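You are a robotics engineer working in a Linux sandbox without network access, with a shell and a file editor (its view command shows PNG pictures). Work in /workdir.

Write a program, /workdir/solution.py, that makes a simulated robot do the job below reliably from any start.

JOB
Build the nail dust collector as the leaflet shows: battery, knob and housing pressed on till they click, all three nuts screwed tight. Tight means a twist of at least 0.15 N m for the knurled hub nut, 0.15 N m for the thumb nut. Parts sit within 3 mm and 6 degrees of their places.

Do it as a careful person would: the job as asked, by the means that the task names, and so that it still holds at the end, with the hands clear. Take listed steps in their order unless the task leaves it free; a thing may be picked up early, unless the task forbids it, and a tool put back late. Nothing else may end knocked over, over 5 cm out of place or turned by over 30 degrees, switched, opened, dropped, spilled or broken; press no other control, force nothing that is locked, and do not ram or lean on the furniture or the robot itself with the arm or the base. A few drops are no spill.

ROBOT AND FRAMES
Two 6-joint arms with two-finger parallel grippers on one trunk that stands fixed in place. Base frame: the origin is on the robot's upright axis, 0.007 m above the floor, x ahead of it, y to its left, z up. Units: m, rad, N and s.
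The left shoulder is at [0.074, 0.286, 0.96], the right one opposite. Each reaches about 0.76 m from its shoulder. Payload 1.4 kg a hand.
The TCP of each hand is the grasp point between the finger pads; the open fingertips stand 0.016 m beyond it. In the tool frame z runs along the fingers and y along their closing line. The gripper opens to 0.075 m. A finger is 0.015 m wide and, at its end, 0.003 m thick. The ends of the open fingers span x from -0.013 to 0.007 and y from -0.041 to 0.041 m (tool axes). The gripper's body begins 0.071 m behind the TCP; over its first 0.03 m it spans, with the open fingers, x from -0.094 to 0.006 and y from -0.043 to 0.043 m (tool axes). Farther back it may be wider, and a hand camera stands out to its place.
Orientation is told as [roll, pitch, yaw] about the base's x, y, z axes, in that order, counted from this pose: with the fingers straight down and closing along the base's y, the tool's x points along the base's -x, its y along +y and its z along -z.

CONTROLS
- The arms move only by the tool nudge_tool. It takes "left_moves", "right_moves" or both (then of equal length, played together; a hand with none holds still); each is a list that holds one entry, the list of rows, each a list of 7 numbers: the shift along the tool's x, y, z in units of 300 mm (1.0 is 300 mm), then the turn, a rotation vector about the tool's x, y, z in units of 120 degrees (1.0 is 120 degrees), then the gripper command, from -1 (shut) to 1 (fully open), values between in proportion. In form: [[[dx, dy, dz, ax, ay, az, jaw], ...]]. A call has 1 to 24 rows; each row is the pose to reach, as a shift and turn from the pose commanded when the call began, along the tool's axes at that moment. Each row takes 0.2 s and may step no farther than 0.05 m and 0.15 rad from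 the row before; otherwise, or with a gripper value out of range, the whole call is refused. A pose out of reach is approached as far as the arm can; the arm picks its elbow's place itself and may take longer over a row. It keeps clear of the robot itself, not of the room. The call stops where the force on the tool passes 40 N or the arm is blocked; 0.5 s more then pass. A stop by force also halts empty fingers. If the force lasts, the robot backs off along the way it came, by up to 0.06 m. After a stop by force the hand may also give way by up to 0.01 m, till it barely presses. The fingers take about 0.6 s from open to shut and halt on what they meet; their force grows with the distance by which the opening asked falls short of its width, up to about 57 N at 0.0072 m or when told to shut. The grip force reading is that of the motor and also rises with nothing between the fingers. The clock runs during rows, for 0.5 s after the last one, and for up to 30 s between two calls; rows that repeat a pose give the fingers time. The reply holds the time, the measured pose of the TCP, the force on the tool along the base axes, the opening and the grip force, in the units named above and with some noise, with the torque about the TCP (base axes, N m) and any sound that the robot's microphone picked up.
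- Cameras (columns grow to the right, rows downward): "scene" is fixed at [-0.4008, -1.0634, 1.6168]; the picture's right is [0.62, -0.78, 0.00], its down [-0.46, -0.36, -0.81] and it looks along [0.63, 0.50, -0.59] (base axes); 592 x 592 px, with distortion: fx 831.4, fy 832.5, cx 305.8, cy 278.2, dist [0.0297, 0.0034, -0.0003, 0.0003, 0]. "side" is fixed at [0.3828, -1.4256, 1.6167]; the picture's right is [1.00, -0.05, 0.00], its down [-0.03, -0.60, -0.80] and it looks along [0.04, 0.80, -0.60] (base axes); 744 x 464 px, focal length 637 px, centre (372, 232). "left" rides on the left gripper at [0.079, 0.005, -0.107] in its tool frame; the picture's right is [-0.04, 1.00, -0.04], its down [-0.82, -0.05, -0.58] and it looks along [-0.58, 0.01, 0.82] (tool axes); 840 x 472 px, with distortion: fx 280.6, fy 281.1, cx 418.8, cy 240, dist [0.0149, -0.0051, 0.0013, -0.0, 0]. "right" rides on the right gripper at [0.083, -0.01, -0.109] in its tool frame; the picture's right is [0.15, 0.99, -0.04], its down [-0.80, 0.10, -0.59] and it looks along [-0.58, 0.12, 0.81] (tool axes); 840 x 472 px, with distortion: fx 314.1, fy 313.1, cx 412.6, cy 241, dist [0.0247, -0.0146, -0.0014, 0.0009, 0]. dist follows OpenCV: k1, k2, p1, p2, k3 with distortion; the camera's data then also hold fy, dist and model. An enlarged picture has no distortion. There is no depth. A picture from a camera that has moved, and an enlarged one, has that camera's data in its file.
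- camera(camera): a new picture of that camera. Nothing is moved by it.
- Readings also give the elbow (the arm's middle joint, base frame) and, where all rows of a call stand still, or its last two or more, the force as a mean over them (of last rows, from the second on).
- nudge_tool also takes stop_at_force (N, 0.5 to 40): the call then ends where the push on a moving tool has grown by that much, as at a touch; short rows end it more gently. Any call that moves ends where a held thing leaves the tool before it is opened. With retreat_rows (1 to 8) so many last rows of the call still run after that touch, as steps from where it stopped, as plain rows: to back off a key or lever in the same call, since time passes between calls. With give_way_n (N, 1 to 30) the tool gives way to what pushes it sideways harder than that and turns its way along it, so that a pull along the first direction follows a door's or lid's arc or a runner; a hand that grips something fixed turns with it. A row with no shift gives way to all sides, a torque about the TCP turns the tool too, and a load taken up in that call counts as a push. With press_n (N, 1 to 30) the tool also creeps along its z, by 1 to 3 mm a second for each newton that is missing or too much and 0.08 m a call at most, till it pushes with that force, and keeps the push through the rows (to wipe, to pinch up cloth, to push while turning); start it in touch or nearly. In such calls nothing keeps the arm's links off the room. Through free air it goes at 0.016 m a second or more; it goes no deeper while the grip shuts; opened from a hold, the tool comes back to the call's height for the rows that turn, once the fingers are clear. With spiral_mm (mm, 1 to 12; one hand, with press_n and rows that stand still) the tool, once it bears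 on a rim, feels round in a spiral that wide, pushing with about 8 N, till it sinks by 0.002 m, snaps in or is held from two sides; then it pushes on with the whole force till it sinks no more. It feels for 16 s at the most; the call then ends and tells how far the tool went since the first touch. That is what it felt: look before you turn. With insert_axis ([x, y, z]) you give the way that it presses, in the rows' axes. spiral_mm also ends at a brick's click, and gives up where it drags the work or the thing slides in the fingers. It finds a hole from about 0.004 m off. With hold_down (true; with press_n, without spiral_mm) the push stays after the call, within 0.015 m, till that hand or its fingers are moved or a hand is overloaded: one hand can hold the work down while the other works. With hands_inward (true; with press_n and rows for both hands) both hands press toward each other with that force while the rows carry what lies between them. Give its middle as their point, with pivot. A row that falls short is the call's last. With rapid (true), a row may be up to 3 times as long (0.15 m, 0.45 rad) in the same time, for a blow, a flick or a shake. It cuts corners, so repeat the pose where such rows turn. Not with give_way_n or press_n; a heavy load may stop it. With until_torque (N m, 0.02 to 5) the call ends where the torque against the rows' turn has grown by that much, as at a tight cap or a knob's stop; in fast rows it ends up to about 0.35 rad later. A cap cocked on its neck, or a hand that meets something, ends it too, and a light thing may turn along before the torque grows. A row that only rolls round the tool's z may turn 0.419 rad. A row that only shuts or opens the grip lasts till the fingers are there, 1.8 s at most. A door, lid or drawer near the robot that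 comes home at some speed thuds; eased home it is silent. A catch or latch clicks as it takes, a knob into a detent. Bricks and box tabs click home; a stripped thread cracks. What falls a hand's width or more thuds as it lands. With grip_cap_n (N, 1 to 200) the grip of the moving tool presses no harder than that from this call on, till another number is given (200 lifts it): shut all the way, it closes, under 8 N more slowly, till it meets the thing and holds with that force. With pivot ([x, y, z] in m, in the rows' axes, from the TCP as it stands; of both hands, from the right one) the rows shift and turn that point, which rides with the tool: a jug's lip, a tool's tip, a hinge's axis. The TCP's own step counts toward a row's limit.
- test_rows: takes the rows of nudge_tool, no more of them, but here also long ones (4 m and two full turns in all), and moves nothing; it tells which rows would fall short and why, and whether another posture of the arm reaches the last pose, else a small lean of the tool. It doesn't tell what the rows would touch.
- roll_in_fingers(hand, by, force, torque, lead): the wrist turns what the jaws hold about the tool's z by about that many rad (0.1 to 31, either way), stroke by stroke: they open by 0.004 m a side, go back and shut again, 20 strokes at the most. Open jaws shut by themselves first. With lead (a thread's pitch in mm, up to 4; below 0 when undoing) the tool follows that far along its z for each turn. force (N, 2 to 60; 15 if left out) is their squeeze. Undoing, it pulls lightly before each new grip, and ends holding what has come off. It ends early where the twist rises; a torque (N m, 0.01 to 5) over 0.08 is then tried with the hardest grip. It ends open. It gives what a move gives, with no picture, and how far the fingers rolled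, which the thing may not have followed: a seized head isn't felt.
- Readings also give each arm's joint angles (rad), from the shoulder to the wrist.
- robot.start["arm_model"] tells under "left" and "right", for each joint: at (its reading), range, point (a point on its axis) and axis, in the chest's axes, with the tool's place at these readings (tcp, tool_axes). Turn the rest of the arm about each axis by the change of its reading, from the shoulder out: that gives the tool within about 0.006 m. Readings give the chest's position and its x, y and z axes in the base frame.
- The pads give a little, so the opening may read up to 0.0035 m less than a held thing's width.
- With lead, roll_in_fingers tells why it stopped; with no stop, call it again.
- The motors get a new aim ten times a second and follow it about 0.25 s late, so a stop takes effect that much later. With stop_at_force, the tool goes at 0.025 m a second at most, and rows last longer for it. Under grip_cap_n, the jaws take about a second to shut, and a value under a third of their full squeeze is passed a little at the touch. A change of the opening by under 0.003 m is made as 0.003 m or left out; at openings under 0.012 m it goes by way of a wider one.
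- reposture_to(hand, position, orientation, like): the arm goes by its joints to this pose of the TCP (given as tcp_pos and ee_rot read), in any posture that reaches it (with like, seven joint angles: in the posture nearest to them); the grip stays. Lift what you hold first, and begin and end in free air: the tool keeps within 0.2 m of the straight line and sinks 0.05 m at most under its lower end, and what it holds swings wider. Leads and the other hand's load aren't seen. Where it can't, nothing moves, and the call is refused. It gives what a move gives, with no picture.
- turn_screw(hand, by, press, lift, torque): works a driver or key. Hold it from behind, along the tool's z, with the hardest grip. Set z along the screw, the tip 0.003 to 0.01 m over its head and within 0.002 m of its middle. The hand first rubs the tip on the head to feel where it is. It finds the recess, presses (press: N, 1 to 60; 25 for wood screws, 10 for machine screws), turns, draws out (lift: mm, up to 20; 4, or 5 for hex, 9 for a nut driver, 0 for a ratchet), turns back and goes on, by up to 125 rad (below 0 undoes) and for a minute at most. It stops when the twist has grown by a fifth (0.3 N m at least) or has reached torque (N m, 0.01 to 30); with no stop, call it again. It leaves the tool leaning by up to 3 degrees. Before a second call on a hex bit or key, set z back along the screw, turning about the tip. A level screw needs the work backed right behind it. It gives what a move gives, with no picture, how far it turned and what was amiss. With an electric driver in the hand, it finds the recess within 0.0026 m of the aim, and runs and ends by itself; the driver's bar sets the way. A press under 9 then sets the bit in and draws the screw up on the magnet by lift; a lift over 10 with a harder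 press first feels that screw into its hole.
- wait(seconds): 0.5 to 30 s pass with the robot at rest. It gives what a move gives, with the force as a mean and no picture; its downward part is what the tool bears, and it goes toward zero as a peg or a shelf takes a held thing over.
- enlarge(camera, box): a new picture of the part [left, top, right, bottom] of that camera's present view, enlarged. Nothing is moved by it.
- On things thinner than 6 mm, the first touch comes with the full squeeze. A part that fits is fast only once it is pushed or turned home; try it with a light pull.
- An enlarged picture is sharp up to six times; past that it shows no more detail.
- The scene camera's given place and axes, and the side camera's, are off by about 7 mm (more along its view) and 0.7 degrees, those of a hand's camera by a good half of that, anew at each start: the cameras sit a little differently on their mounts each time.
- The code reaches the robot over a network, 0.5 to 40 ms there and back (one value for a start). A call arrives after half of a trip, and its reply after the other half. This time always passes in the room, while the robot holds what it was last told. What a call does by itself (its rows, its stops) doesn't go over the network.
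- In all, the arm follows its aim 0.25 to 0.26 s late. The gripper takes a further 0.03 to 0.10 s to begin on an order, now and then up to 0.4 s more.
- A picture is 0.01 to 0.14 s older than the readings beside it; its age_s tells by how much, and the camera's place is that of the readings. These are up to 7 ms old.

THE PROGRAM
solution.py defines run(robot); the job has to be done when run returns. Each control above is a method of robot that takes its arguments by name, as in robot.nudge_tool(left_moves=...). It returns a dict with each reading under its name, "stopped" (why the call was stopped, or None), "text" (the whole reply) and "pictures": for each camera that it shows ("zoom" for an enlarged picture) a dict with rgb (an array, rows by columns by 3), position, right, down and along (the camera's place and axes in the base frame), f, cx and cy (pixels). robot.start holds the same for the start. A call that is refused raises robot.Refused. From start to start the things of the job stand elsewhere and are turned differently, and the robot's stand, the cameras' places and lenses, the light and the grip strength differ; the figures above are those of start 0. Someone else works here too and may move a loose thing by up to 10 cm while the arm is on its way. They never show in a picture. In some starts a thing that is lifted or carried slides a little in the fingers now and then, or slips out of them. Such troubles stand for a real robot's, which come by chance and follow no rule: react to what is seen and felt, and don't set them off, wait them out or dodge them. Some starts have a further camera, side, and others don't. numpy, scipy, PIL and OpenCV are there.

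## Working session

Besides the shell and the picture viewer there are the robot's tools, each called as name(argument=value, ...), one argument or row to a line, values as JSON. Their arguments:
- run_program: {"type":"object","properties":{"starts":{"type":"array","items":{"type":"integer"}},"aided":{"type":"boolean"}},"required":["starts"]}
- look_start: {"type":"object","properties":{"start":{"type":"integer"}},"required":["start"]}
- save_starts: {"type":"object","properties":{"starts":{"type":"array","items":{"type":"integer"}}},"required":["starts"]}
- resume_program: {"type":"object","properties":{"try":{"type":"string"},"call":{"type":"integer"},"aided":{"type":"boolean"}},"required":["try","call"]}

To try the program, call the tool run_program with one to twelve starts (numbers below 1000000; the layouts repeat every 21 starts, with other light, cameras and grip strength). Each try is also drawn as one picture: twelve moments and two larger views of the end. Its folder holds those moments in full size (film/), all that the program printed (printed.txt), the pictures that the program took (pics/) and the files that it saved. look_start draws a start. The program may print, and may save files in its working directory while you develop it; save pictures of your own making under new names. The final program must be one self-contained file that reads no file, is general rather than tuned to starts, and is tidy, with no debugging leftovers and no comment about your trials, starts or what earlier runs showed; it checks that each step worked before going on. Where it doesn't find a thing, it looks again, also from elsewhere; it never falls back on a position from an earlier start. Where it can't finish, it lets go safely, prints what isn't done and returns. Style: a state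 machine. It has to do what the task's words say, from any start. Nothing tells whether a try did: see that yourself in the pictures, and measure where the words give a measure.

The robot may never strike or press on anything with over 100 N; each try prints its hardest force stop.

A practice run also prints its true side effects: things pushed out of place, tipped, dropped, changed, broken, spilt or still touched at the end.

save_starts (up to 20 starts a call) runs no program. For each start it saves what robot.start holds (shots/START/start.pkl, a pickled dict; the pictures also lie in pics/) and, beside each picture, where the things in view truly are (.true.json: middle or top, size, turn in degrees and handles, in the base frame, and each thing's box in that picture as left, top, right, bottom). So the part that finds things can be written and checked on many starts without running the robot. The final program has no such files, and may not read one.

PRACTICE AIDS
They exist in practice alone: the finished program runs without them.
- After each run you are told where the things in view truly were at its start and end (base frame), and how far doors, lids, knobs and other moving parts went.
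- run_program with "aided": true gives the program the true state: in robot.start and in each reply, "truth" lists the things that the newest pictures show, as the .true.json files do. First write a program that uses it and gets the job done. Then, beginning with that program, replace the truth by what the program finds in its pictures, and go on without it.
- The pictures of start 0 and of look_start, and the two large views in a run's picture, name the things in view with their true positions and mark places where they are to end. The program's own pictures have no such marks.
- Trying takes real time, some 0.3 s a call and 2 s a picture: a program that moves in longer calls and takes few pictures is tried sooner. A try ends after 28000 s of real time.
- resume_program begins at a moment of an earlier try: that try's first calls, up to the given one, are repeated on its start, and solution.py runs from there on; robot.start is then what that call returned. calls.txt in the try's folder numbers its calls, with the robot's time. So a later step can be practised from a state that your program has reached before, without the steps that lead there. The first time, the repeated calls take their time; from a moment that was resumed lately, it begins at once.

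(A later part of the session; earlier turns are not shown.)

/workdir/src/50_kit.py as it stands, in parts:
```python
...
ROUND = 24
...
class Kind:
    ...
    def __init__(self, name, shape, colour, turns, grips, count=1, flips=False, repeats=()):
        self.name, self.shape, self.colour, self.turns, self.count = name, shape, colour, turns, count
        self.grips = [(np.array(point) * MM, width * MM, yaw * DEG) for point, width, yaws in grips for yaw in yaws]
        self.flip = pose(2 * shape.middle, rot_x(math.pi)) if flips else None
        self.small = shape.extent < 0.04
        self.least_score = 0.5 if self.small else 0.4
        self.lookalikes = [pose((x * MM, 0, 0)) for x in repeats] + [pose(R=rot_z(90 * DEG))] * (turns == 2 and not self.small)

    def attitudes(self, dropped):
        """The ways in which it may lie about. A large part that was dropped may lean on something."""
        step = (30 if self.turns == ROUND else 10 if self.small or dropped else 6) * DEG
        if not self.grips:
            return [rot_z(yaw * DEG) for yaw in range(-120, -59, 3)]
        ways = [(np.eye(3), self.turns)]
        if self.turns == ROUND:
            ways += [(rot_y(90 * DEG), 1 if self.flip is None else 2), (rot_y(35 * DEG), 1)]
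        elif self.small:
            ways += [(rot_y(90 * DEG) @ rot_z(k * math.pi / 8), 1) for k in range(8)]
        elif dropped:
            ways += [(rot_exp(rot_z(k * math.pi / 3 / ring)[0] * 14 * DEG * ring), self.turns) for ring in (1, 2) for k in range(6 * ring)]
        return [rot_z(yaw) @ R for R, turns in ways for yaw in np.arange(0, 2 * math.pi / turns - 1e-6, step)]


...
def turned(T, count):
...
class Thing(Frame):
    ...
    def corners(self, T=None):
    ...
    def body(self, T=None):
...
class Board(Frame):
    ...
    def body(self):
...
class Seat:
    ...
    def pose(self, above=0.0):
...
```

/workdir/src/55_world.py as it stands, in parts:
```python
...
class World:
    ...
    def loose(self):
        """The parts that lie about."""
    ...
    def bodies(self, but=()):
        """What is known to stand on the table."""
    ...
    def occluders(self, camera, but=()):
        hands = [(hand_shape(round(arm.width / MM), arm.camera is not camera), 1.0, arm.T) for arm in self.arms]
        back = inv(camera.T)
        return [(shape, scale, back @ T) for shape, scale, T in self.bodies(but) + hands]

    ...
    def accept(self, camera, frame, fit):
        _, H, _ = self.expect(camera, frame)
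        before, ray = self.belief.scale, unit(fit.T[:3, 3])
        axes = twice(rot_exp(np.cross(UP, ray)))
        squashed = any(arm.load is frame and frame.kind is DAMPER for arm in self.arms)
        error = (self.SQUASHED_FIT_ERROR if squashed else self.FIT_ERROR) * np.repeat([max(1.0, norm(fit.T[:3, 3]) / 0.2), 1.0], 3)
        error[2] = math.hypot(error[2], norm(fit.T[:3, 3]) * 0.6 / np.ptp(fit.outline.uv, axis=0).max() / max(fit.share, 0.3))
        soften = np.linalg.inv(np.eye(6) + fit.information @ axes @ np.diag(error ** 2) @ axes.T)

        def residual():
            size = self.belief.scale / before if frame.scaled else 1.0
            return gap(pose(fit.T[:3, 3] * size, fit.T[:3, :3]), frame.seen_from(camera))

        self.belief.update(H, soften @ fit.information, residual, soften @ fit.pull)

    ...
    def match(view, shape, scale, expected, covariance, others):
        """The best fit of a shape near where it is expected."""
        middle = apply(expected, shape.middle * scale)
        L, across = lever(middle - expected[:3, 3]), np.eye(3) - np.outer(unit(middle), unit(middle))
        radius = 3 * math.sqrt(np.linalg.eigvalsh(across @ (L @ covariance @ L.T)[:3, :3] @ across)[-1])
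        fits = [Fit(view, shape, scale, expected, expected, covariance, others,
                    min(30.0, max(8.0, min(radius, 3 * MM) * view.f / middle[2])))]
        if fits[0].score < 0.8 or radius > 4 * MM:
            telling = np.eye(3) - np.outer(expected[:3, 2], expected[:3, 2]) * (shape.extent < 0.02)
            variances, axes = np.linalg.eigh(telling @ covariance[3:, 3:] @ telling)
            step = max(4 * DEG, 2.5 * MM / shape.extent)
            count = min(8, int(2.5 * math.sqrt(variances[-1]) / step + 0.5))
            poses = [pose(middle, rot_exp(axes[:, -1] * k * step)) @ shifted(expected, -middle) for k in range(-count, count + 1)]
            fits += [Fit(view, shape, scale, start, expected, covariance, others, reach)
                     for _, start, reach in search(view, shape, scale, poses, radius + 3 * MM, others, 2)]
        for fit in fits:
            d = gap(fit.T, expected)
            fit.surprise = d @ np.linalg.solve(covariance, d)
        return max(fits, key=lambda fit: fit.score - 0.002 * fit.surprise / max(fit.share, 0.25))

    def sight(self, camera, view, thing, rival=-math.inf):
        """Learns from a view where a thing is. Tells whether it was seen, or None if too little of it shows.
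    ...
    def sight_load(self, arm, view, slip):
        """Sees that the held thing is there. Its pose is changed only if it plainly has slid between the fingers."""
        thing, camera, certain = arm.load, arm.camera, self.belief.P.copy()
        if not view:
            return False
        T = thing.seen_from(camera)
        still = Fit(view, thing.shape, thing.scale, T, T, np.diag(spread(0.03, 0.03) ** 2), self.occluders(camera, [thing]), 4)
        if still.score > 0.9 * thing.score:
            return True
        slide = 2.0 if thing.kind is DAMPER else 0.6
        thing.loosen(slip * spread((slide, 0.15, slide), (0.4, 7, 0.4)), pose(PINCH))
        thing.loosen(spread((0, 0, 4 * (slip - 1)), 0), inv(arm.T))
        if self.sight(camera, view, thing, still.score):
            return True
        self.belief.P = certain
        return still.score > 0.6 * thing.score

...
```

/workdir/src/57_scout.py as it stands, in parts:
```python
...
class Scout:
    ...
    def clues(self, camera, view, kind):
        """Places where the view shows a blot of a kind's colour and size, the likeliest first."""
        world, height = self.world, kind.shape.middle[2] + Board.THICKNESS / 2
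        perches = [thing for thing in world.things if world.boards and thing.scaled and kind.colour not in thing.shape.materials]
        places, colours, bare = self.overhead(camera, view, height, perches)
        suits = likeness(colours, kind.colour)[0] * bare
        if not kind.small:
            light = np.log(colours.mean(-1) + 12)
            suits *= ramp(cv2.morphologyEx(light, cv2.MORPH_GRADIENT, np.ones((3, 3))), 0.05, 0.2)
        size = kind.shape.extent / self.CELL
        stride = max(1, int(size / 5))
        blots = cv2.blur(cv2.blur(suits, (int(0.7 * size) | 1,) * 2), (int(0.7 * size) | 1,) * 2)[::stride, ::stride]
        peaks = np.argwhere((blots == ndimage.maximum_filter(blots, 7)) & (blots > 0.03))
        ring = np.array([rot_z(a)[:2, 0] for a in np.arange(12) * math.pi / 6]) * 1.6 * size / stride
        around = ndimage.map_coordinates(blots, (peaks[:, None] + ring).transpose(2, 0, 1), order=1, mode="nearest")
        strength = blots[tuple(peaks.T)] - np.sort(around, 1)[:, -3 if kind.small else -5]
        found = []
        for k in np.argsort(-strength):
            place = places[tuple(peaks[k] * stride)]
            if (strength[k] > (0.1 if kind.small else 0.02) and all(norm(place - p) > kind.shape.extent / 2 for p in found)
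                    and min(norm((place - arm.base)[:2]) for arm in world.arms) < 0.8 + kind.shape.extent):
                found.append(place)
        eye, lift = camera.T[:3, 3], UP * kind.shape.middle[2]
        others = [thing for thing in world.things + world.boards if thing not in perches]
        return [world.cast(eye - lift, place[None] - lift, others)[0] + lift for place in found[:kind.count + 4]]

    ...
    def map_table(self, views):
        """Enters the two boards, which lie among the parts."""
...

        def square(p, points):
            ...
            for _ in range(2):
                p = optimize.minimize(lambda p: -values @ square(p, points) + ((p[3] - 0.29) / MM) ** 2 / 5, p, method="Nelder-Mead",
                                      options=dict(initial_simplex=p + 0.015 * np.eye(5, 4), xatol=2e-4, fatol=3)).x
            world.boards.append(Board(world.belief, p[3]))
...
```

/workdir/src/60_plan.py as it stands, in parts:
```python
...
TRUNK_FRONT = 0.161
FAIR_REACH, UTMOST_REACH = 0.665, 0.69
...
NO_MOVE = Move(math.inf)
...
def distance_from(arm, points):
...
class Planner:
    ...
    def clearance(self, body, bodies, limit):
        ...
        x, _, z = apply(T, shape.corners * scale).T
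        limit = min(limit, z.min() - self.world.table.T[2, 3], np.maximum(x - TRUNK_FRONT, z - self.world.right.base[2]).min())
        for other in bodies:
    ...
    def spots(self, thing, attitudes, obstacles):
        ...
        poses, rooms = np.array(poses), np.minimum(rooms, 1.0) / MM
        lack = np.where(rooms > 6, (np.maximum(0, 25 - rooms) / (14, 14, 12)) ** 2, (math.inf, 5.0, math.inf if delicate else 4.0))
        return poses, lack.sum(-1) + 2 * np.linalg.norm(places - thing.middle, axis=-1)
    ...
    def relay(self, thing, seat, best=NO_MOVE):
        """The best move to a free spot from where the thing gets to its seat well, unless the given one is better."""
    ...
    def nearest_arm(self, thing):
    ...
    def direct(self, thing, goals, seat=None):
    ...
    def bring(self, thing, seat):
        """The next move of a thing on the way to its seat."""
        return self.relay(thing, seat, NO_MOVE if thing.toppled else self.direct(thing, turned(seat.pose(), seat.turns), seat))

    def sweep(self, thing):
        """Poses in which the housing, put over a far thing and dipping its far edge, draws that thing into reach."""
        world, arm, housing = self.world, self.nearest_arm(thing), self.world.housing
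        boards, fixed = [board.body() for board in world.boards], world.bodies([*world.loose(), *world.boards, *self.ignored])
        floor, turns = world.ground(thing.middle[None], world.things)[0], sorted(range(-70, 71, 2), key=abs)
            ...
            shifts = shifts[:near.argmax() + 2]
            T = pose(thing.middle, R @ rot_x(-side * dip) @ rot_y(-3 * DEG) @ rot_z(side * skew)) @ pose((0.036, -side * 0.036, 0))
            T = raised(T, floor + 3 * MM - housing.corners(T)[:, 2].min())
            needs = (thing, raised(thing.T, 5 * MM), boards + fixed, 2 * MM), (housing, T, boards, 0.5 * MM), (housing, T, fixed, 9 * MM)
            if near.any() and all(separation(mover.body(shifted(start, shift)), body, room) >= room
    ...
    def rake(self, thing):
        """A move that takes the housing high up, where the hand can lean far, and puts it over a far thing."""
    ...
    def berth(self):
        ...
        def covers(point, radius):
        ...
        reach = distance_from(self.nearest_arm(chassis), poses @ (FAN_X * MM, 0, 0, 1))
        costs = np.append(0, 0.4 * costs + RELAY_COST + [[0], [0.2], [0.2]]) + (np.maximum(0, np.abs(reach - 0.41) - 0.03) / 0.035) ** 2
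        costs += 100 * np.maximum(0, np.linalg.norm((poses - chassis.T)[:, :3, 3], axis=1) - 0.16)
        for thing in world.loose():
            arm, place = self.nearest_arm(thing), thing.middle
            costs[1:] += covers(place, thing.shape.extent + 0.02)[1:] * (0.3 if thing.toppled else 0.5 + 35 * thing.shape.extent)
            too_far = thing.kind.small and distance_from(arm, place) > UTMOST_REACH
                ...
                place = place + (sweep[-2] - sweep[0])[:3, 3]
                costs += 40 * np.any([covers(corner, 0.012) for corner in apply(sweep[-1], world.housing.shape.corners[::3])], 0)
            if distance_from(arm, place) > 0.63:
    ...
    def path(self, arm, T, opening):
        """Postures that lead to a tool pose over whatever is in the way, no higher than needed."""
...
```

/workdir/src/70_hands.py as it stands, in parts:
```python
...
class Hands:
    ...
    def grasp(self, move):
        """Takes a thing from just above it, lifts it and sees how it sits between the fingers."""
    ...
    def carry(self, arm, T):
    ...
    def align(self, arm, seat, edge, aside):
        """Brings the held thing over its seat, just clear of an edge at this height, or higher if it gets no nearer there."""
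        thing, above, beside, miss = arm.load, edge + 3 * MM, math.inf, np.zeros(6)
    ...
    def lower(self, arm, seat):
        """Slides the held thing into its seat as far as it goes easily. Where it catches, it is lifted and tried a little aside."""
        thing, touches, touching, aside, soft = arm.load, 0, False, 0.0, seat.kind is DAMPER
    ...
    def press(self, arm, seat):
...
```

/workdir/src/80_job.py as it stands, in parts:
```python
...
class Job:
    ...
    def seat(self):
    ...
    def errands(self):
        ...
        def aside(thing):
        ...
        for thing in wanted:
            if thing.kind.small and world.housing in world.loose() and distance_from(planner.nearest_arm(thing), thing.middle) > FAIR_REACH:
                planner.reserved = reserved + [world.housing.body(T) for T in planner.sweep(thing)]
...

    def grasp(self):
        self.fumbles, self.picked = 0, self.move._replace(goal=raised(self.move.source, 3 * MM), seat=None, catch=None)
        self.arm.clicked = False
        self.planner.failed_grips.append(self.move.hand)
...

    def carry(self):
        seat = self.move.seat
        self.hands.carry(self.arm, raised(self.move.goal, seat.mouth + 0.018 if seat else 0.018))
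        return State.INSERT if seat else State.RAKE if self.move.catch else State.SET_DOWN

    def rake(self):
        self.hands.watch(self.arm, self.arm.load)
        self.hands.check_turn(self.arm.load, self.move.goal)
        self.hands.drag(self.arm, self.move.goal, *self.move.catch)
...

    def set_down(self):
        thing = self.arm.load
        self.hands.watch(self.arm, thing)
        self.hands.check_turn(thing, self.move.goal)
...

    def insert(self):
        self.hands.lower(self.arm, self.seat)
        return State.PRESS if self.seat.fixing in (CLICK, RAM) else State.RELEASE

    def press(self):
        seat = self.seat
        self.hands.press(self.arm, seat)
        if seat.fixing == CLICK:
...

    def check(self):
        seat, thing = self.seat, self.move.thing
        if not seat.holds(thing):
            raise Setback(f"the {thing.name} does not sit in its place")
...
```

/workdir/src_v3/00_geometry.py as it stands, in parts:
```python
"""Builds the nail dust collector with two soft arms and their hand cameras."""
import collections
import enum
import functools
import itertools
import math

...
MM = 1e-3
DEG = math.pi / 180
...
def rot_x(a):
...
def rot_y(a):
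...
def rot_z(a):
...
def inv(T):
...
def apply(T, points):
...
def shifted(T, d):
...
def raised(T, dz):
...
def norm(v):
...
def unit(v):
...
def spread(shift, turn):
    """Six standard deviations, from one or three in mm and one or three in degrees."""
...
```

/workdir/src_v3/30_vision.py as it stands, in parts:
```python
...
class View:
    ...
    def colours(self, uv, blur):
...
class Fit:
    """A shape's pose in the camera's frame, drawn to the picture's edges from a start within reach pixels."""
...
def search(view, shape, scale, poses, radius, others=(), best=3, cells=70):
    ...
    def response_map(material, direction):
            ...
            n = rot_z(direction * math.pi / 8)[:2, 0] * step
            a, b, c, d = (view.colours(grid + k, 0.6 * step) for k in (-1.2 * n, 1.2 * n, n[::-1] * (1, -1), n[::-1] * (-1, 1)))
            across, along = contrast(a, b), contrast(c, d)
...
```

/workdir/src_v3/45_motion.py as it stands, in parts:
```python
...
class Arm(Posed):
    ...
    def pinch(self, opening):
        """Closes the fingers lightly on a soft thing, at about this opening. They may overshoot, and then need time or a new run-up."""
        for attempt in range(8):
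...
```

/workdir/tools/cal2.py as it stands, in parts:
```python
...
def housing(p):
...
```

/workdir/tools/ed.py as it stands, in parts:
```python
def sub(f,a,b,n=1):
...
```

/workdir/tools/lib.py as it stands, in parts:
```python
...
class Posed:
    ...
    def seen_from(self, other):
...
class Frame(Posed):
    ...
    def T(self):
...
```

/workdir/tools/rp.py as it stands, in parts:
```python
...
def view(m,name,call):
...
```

```bash
cd /workdir && python - <<'E'
import sys; sys.path.insert(0,'tools')
from ed import *
sub('src/00_geometry.py','"""Builds the nail dust collector with two soft arms and their hand cameras."""','''"""Builds the nail dust collector with two soft arms and their hand cameras.

The parts are found by fitting their outlines to pictures. Every sighting goes into one filter, which also learns how
far the arms' readings are off, so that a held part can be steered into its seat by sight. The job itself is the
state machine at the end of this file.
"""''')
sub('src/30_vision.py',"            a, b, c, d = (view.colours(grid + k, 0.6 * step) for k in (-1.2 * n, 1.2 * n, n[::-1] * (1, -1), n[::-1] * (-1, 1)))",
"            t = n[::-1] * (1, -1)\n            a, b, c, d = (view.colours(grid + k, 0.6 * step) for k in (-1.2 * n, 1.2 * n, t, -t))")
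sub('src/45_motion.py','''"""Closes the fingers lightly on a soft thing, at about this opening. They may overshoot, and then need time or a new run-up."""''',
'''"""Closes the fingers lightly on a soft thing, at about this opening. If they overshoot, they start afresh."""''')
f='src/50_kit.py'
sub(f,"        self.lookalikes = [pose((x * MM, 0, 0)) for x in repeats] + [pose(R=rot_z(90 * DEG))] * (turns == 2 and not self.small)",
"        self.lookalikes = [pose((x * MM, 0, 0)) for x in repeats]\n        if turns == 2 and not self.small:\n            self.lookalikes.append(pose(R=rot_z(90 * DEG)))")
sub(f,"self.turns) for ring in (1, 2) for k","self.turns)\n                     for ring in (1, 2) for k")
f='src/55_world.py'
sub(f,"""        error = (self.SQUASHED_FIT_ERROR if squashed else self.FIT_ERROR) * np.repeat([max(1.0, norm(fit.T[:3, 3]) / 0.2), 1.0], 3)
        error[2] = math.hypot(error[2], norm(fit.T[:3, 3]) * 0.6""","""        error = (self.SQUASHED_FIT_ERROR if squashed else self.FIT_ERROR) * np.repeat([max(1.0, far / 0.2), 1.0], 3)
        error[2] = math.hypot(error[2], far * 0.6""")
sub(f,"before, ray = self.belief.scale, unit(fit.T[:3, 3])","before, ray, far = self.belief.scale, unit(fit.T[:3, 3]), norm(fit.T[:3, 3])")
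sub(f,"@ shifted(expected, -middle) for k in range(-count","@ shifted(expected, -middle)\n                     for k in range(-count")
sub(f,"""        T = thing.seen_from(camera)
        still = Fit(view, thing.shape, thing.scale, T, T, np.diag(spread(0.03, 0.03) ** 2), self.occluders(camera, [thing]), 4)""","""        T, others = thing.seen_from(camera), self.occluders(camera, [thing])
        still = Fit(view, thing.shape, thing.scale, T, T, np.diag(spread(0.03, 0.03) ** 2), others, 4)""")
f='src/57_scout.py'
sub(f,"perches = [thing for thing in world.things if world","perches = [thing for thing in world.things\n                   if world")
sub(f,"""        back = inv(camera.T)
        unsure = thing.kind.turns == ROUND or thing.dropped and best > 1 or sum(other.known for other in self.world.things) < 2""","""        back, known = inv(camera.T), sum(other.known for other in self.world.things)
        unsure = thing.kind.turns == ROUND or thing.dropped and best > 1 or known < 2""")
sub(f,"""/ MM) ** 2 / 5, p, method="Nelder-Mead",
                                      options=dict(initial_simplex=p + 0.015 * np.eye(5, 4), xatol=2e-4, fatol=3)).x""","""/ MM) ** 2 / 5, p,
                                      method="Nelder-Mead", options=options).x""")
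sub(f,"                p = optimize.minimize","                options = dict(initial_simplex=p + 0.015 * np.eye(5, 4), xatol=2e-4, fatol=3)\n                p = optimize.minimize")
f='src/60_plan.py'
sub(f,"        limit = min(limit, z.min() - self.world.table.T[2, 3], np.maximum(x - TRUNK_FRONT, z - self.world.right.base[2]).min())",
"        trunk = np.maximum(x - TRUNK_FRONT, z - self.world.right.base[2]).min()\n        limit = min(limit, z.min() - self.world.table.T[2, 3], trunk)")
sub(f,"        lack = np.where(rooms > 6, (np.maximum(0, 25 - rooms) / (14, 14, 12)) ** 2, (math.inf, 5.0, math.inf if delicate else 4.0))",
"        worst = math.inf, 5.0, math.inf if delicate else 4.0\n        lack = np.where(rooms > 6, (np.maximum(0, 25 - rooms) / (14, 14, 12)) ** 2, worst)")
sub(f,"        return self.relay(thing, seat, NO_MOVE if thing.toppled else self.direct(thing, turned(seat.pose(), seat.turns), seat))",
"        direct = NO_MOVE if thing.toppled else self.direct(thing, turned(seat.pose(), seat.turns), seat)\n        return self.relay(thing, seat, direct)")
sub(f,"        boards, fixed = [board.body() for board in world.boards], world.bodies(","        boards = [board.body() for board in world.boards]\n        fixed = world.bodies(")
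sub(f,"            T = pose(thing.middle, R @ rot_x(-side * dip) @ rot_y(-3 * DEG) @ rot_z(side * skew)) @ pose((0.036, -side * 0.036, 0))",
"            attitude = R @ rot_x(-side * dip) @ rot_y(-3 * DEG) @ rot_z(side * skew)\n            T = pose(thing.middle, attitude) @ pose((0.036, -side * 0.036, 0))")
sub(f,"needs = (thing, raised(thing.T, 5 * MM), boards + fixed, 2 * MM), (housing, T, boards, 0.5 * MM), (housing, T, fixed, 9 * MM)",
"needs = [(thing, raised(thing.T, 5 * MM), boards + fixed, 2 * MM),\n                     (housing, T, boards, 0.5 * MM), (housing, T, fixed, 9 * MM)]")
sub(f,"[[0], [0.2], [0.2]]) + (np.maximum","[[0], [0.2], [0.2]])\n        costs += (np.maximum")
sub(f,"            costs[1:] += covers(place, thing.shape.extent + 0.02)[1:] * (0.3 if thing.toppled else 0.5 + 35 * thing.shape.extent)",
"            bother = 0.3 if thing.toppled else 0.5 + 35 * thing.shape.extent\n            costs[1:] += bother * covers(place, thing.shape.extent + 0.02)[1:]")
sub(f,"                costs += 40 * np.any([covers(corner, 0.012) for corner in apply(sweep[-1], world.housing.shape.corners[::3])], 0)",
"                corners = apply(sweep[-1], world.housing.shape.corners[::3])\n                costs += 40 * np.any([covers(corner, 0.012) for corner in corners], 0)")
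f='src/70_hands.py'
sub(f,"just clear of an edge at this height, or higher if it gets no nearer there.","just clear of an edge at this height, or higher if it catches there.")
sub(f,"as far as it goes easily. Where it catches, it is lifted and tried a little aside.","as far as it goes easily. Where it catches, it is tried a little aside.")
f='src/80_job.py'
sub(f,"            if thing.kind.small and world.housing in world.loose() and distance_from(planner.nearest_arm(thing), thing.middle) > FAIR_REACH:",
"            far = distance_from(planner.nearest_arm(thing), thing.middle) > FAIR_REACH\n            if far and thing.kind.small and world.housing in world.loose():")
sub(f,"    def grasp(self):\n",'    def grasp(self):\n        """Takes the part. A grip that fails is avoided the next time."""\n')
sub(f,"    def carry(self):\n",'    def carry(self):\n        """Brings the part over its goal."""\n')
sub(f,"    def rake(self):\n",'    def rake(self):\n        """Draws a far part into reach with the held one."""\n')
sub(f,"    def set_down(self):\n",'    def set_down(self):\n        """Puts the part on the table, and sees how it has come to lie."""\n')
sub(f,"    def insert(self):\n",'    def insert(self):\n        """Lines the part up with its seat and slides it in."""\n')
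sub(f,"    def press(self):\n",'    def press(self):\n        """Pushes till a click is heard."""\n')
sub(f,"    def check(self):\n",'    def check(self):\n        """Ticks a step off if the part was seen in its place. A housing that has clicked needs no further push."""\n')
E
./b exp/dev.py && export OMP_NUM_THREADS=1 && (python tools/dry.py 7 3 & python tools/dry.py 0 15; wait)
```

```text
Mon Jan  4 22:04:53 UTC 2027
The dust collector is built.
7 moves 23 sim 636 cpu 21 r 0.518->0.446 hits 1 (17, -0.4) nutR chasR battR dampL dampL impeL housL grilR
The dust collector is built.
0 moves 26 sim 679 cpu 28 r 0.505->0.430 hits 1 (32, -0.0) motoR nutR chasR battR dampR dampL impeR housR housR dampR grilR
The dust collector is built.
15 moves 17 sim 526 cpu 13 r 0.539->0.539 hits 0  battR grilR
The dust collector is built.
3 moves 21 sim 620 cpu 27 r 0.471->0.471 hits 13 (151, -0.7) battR dampL housL dampL dampL grilR
```

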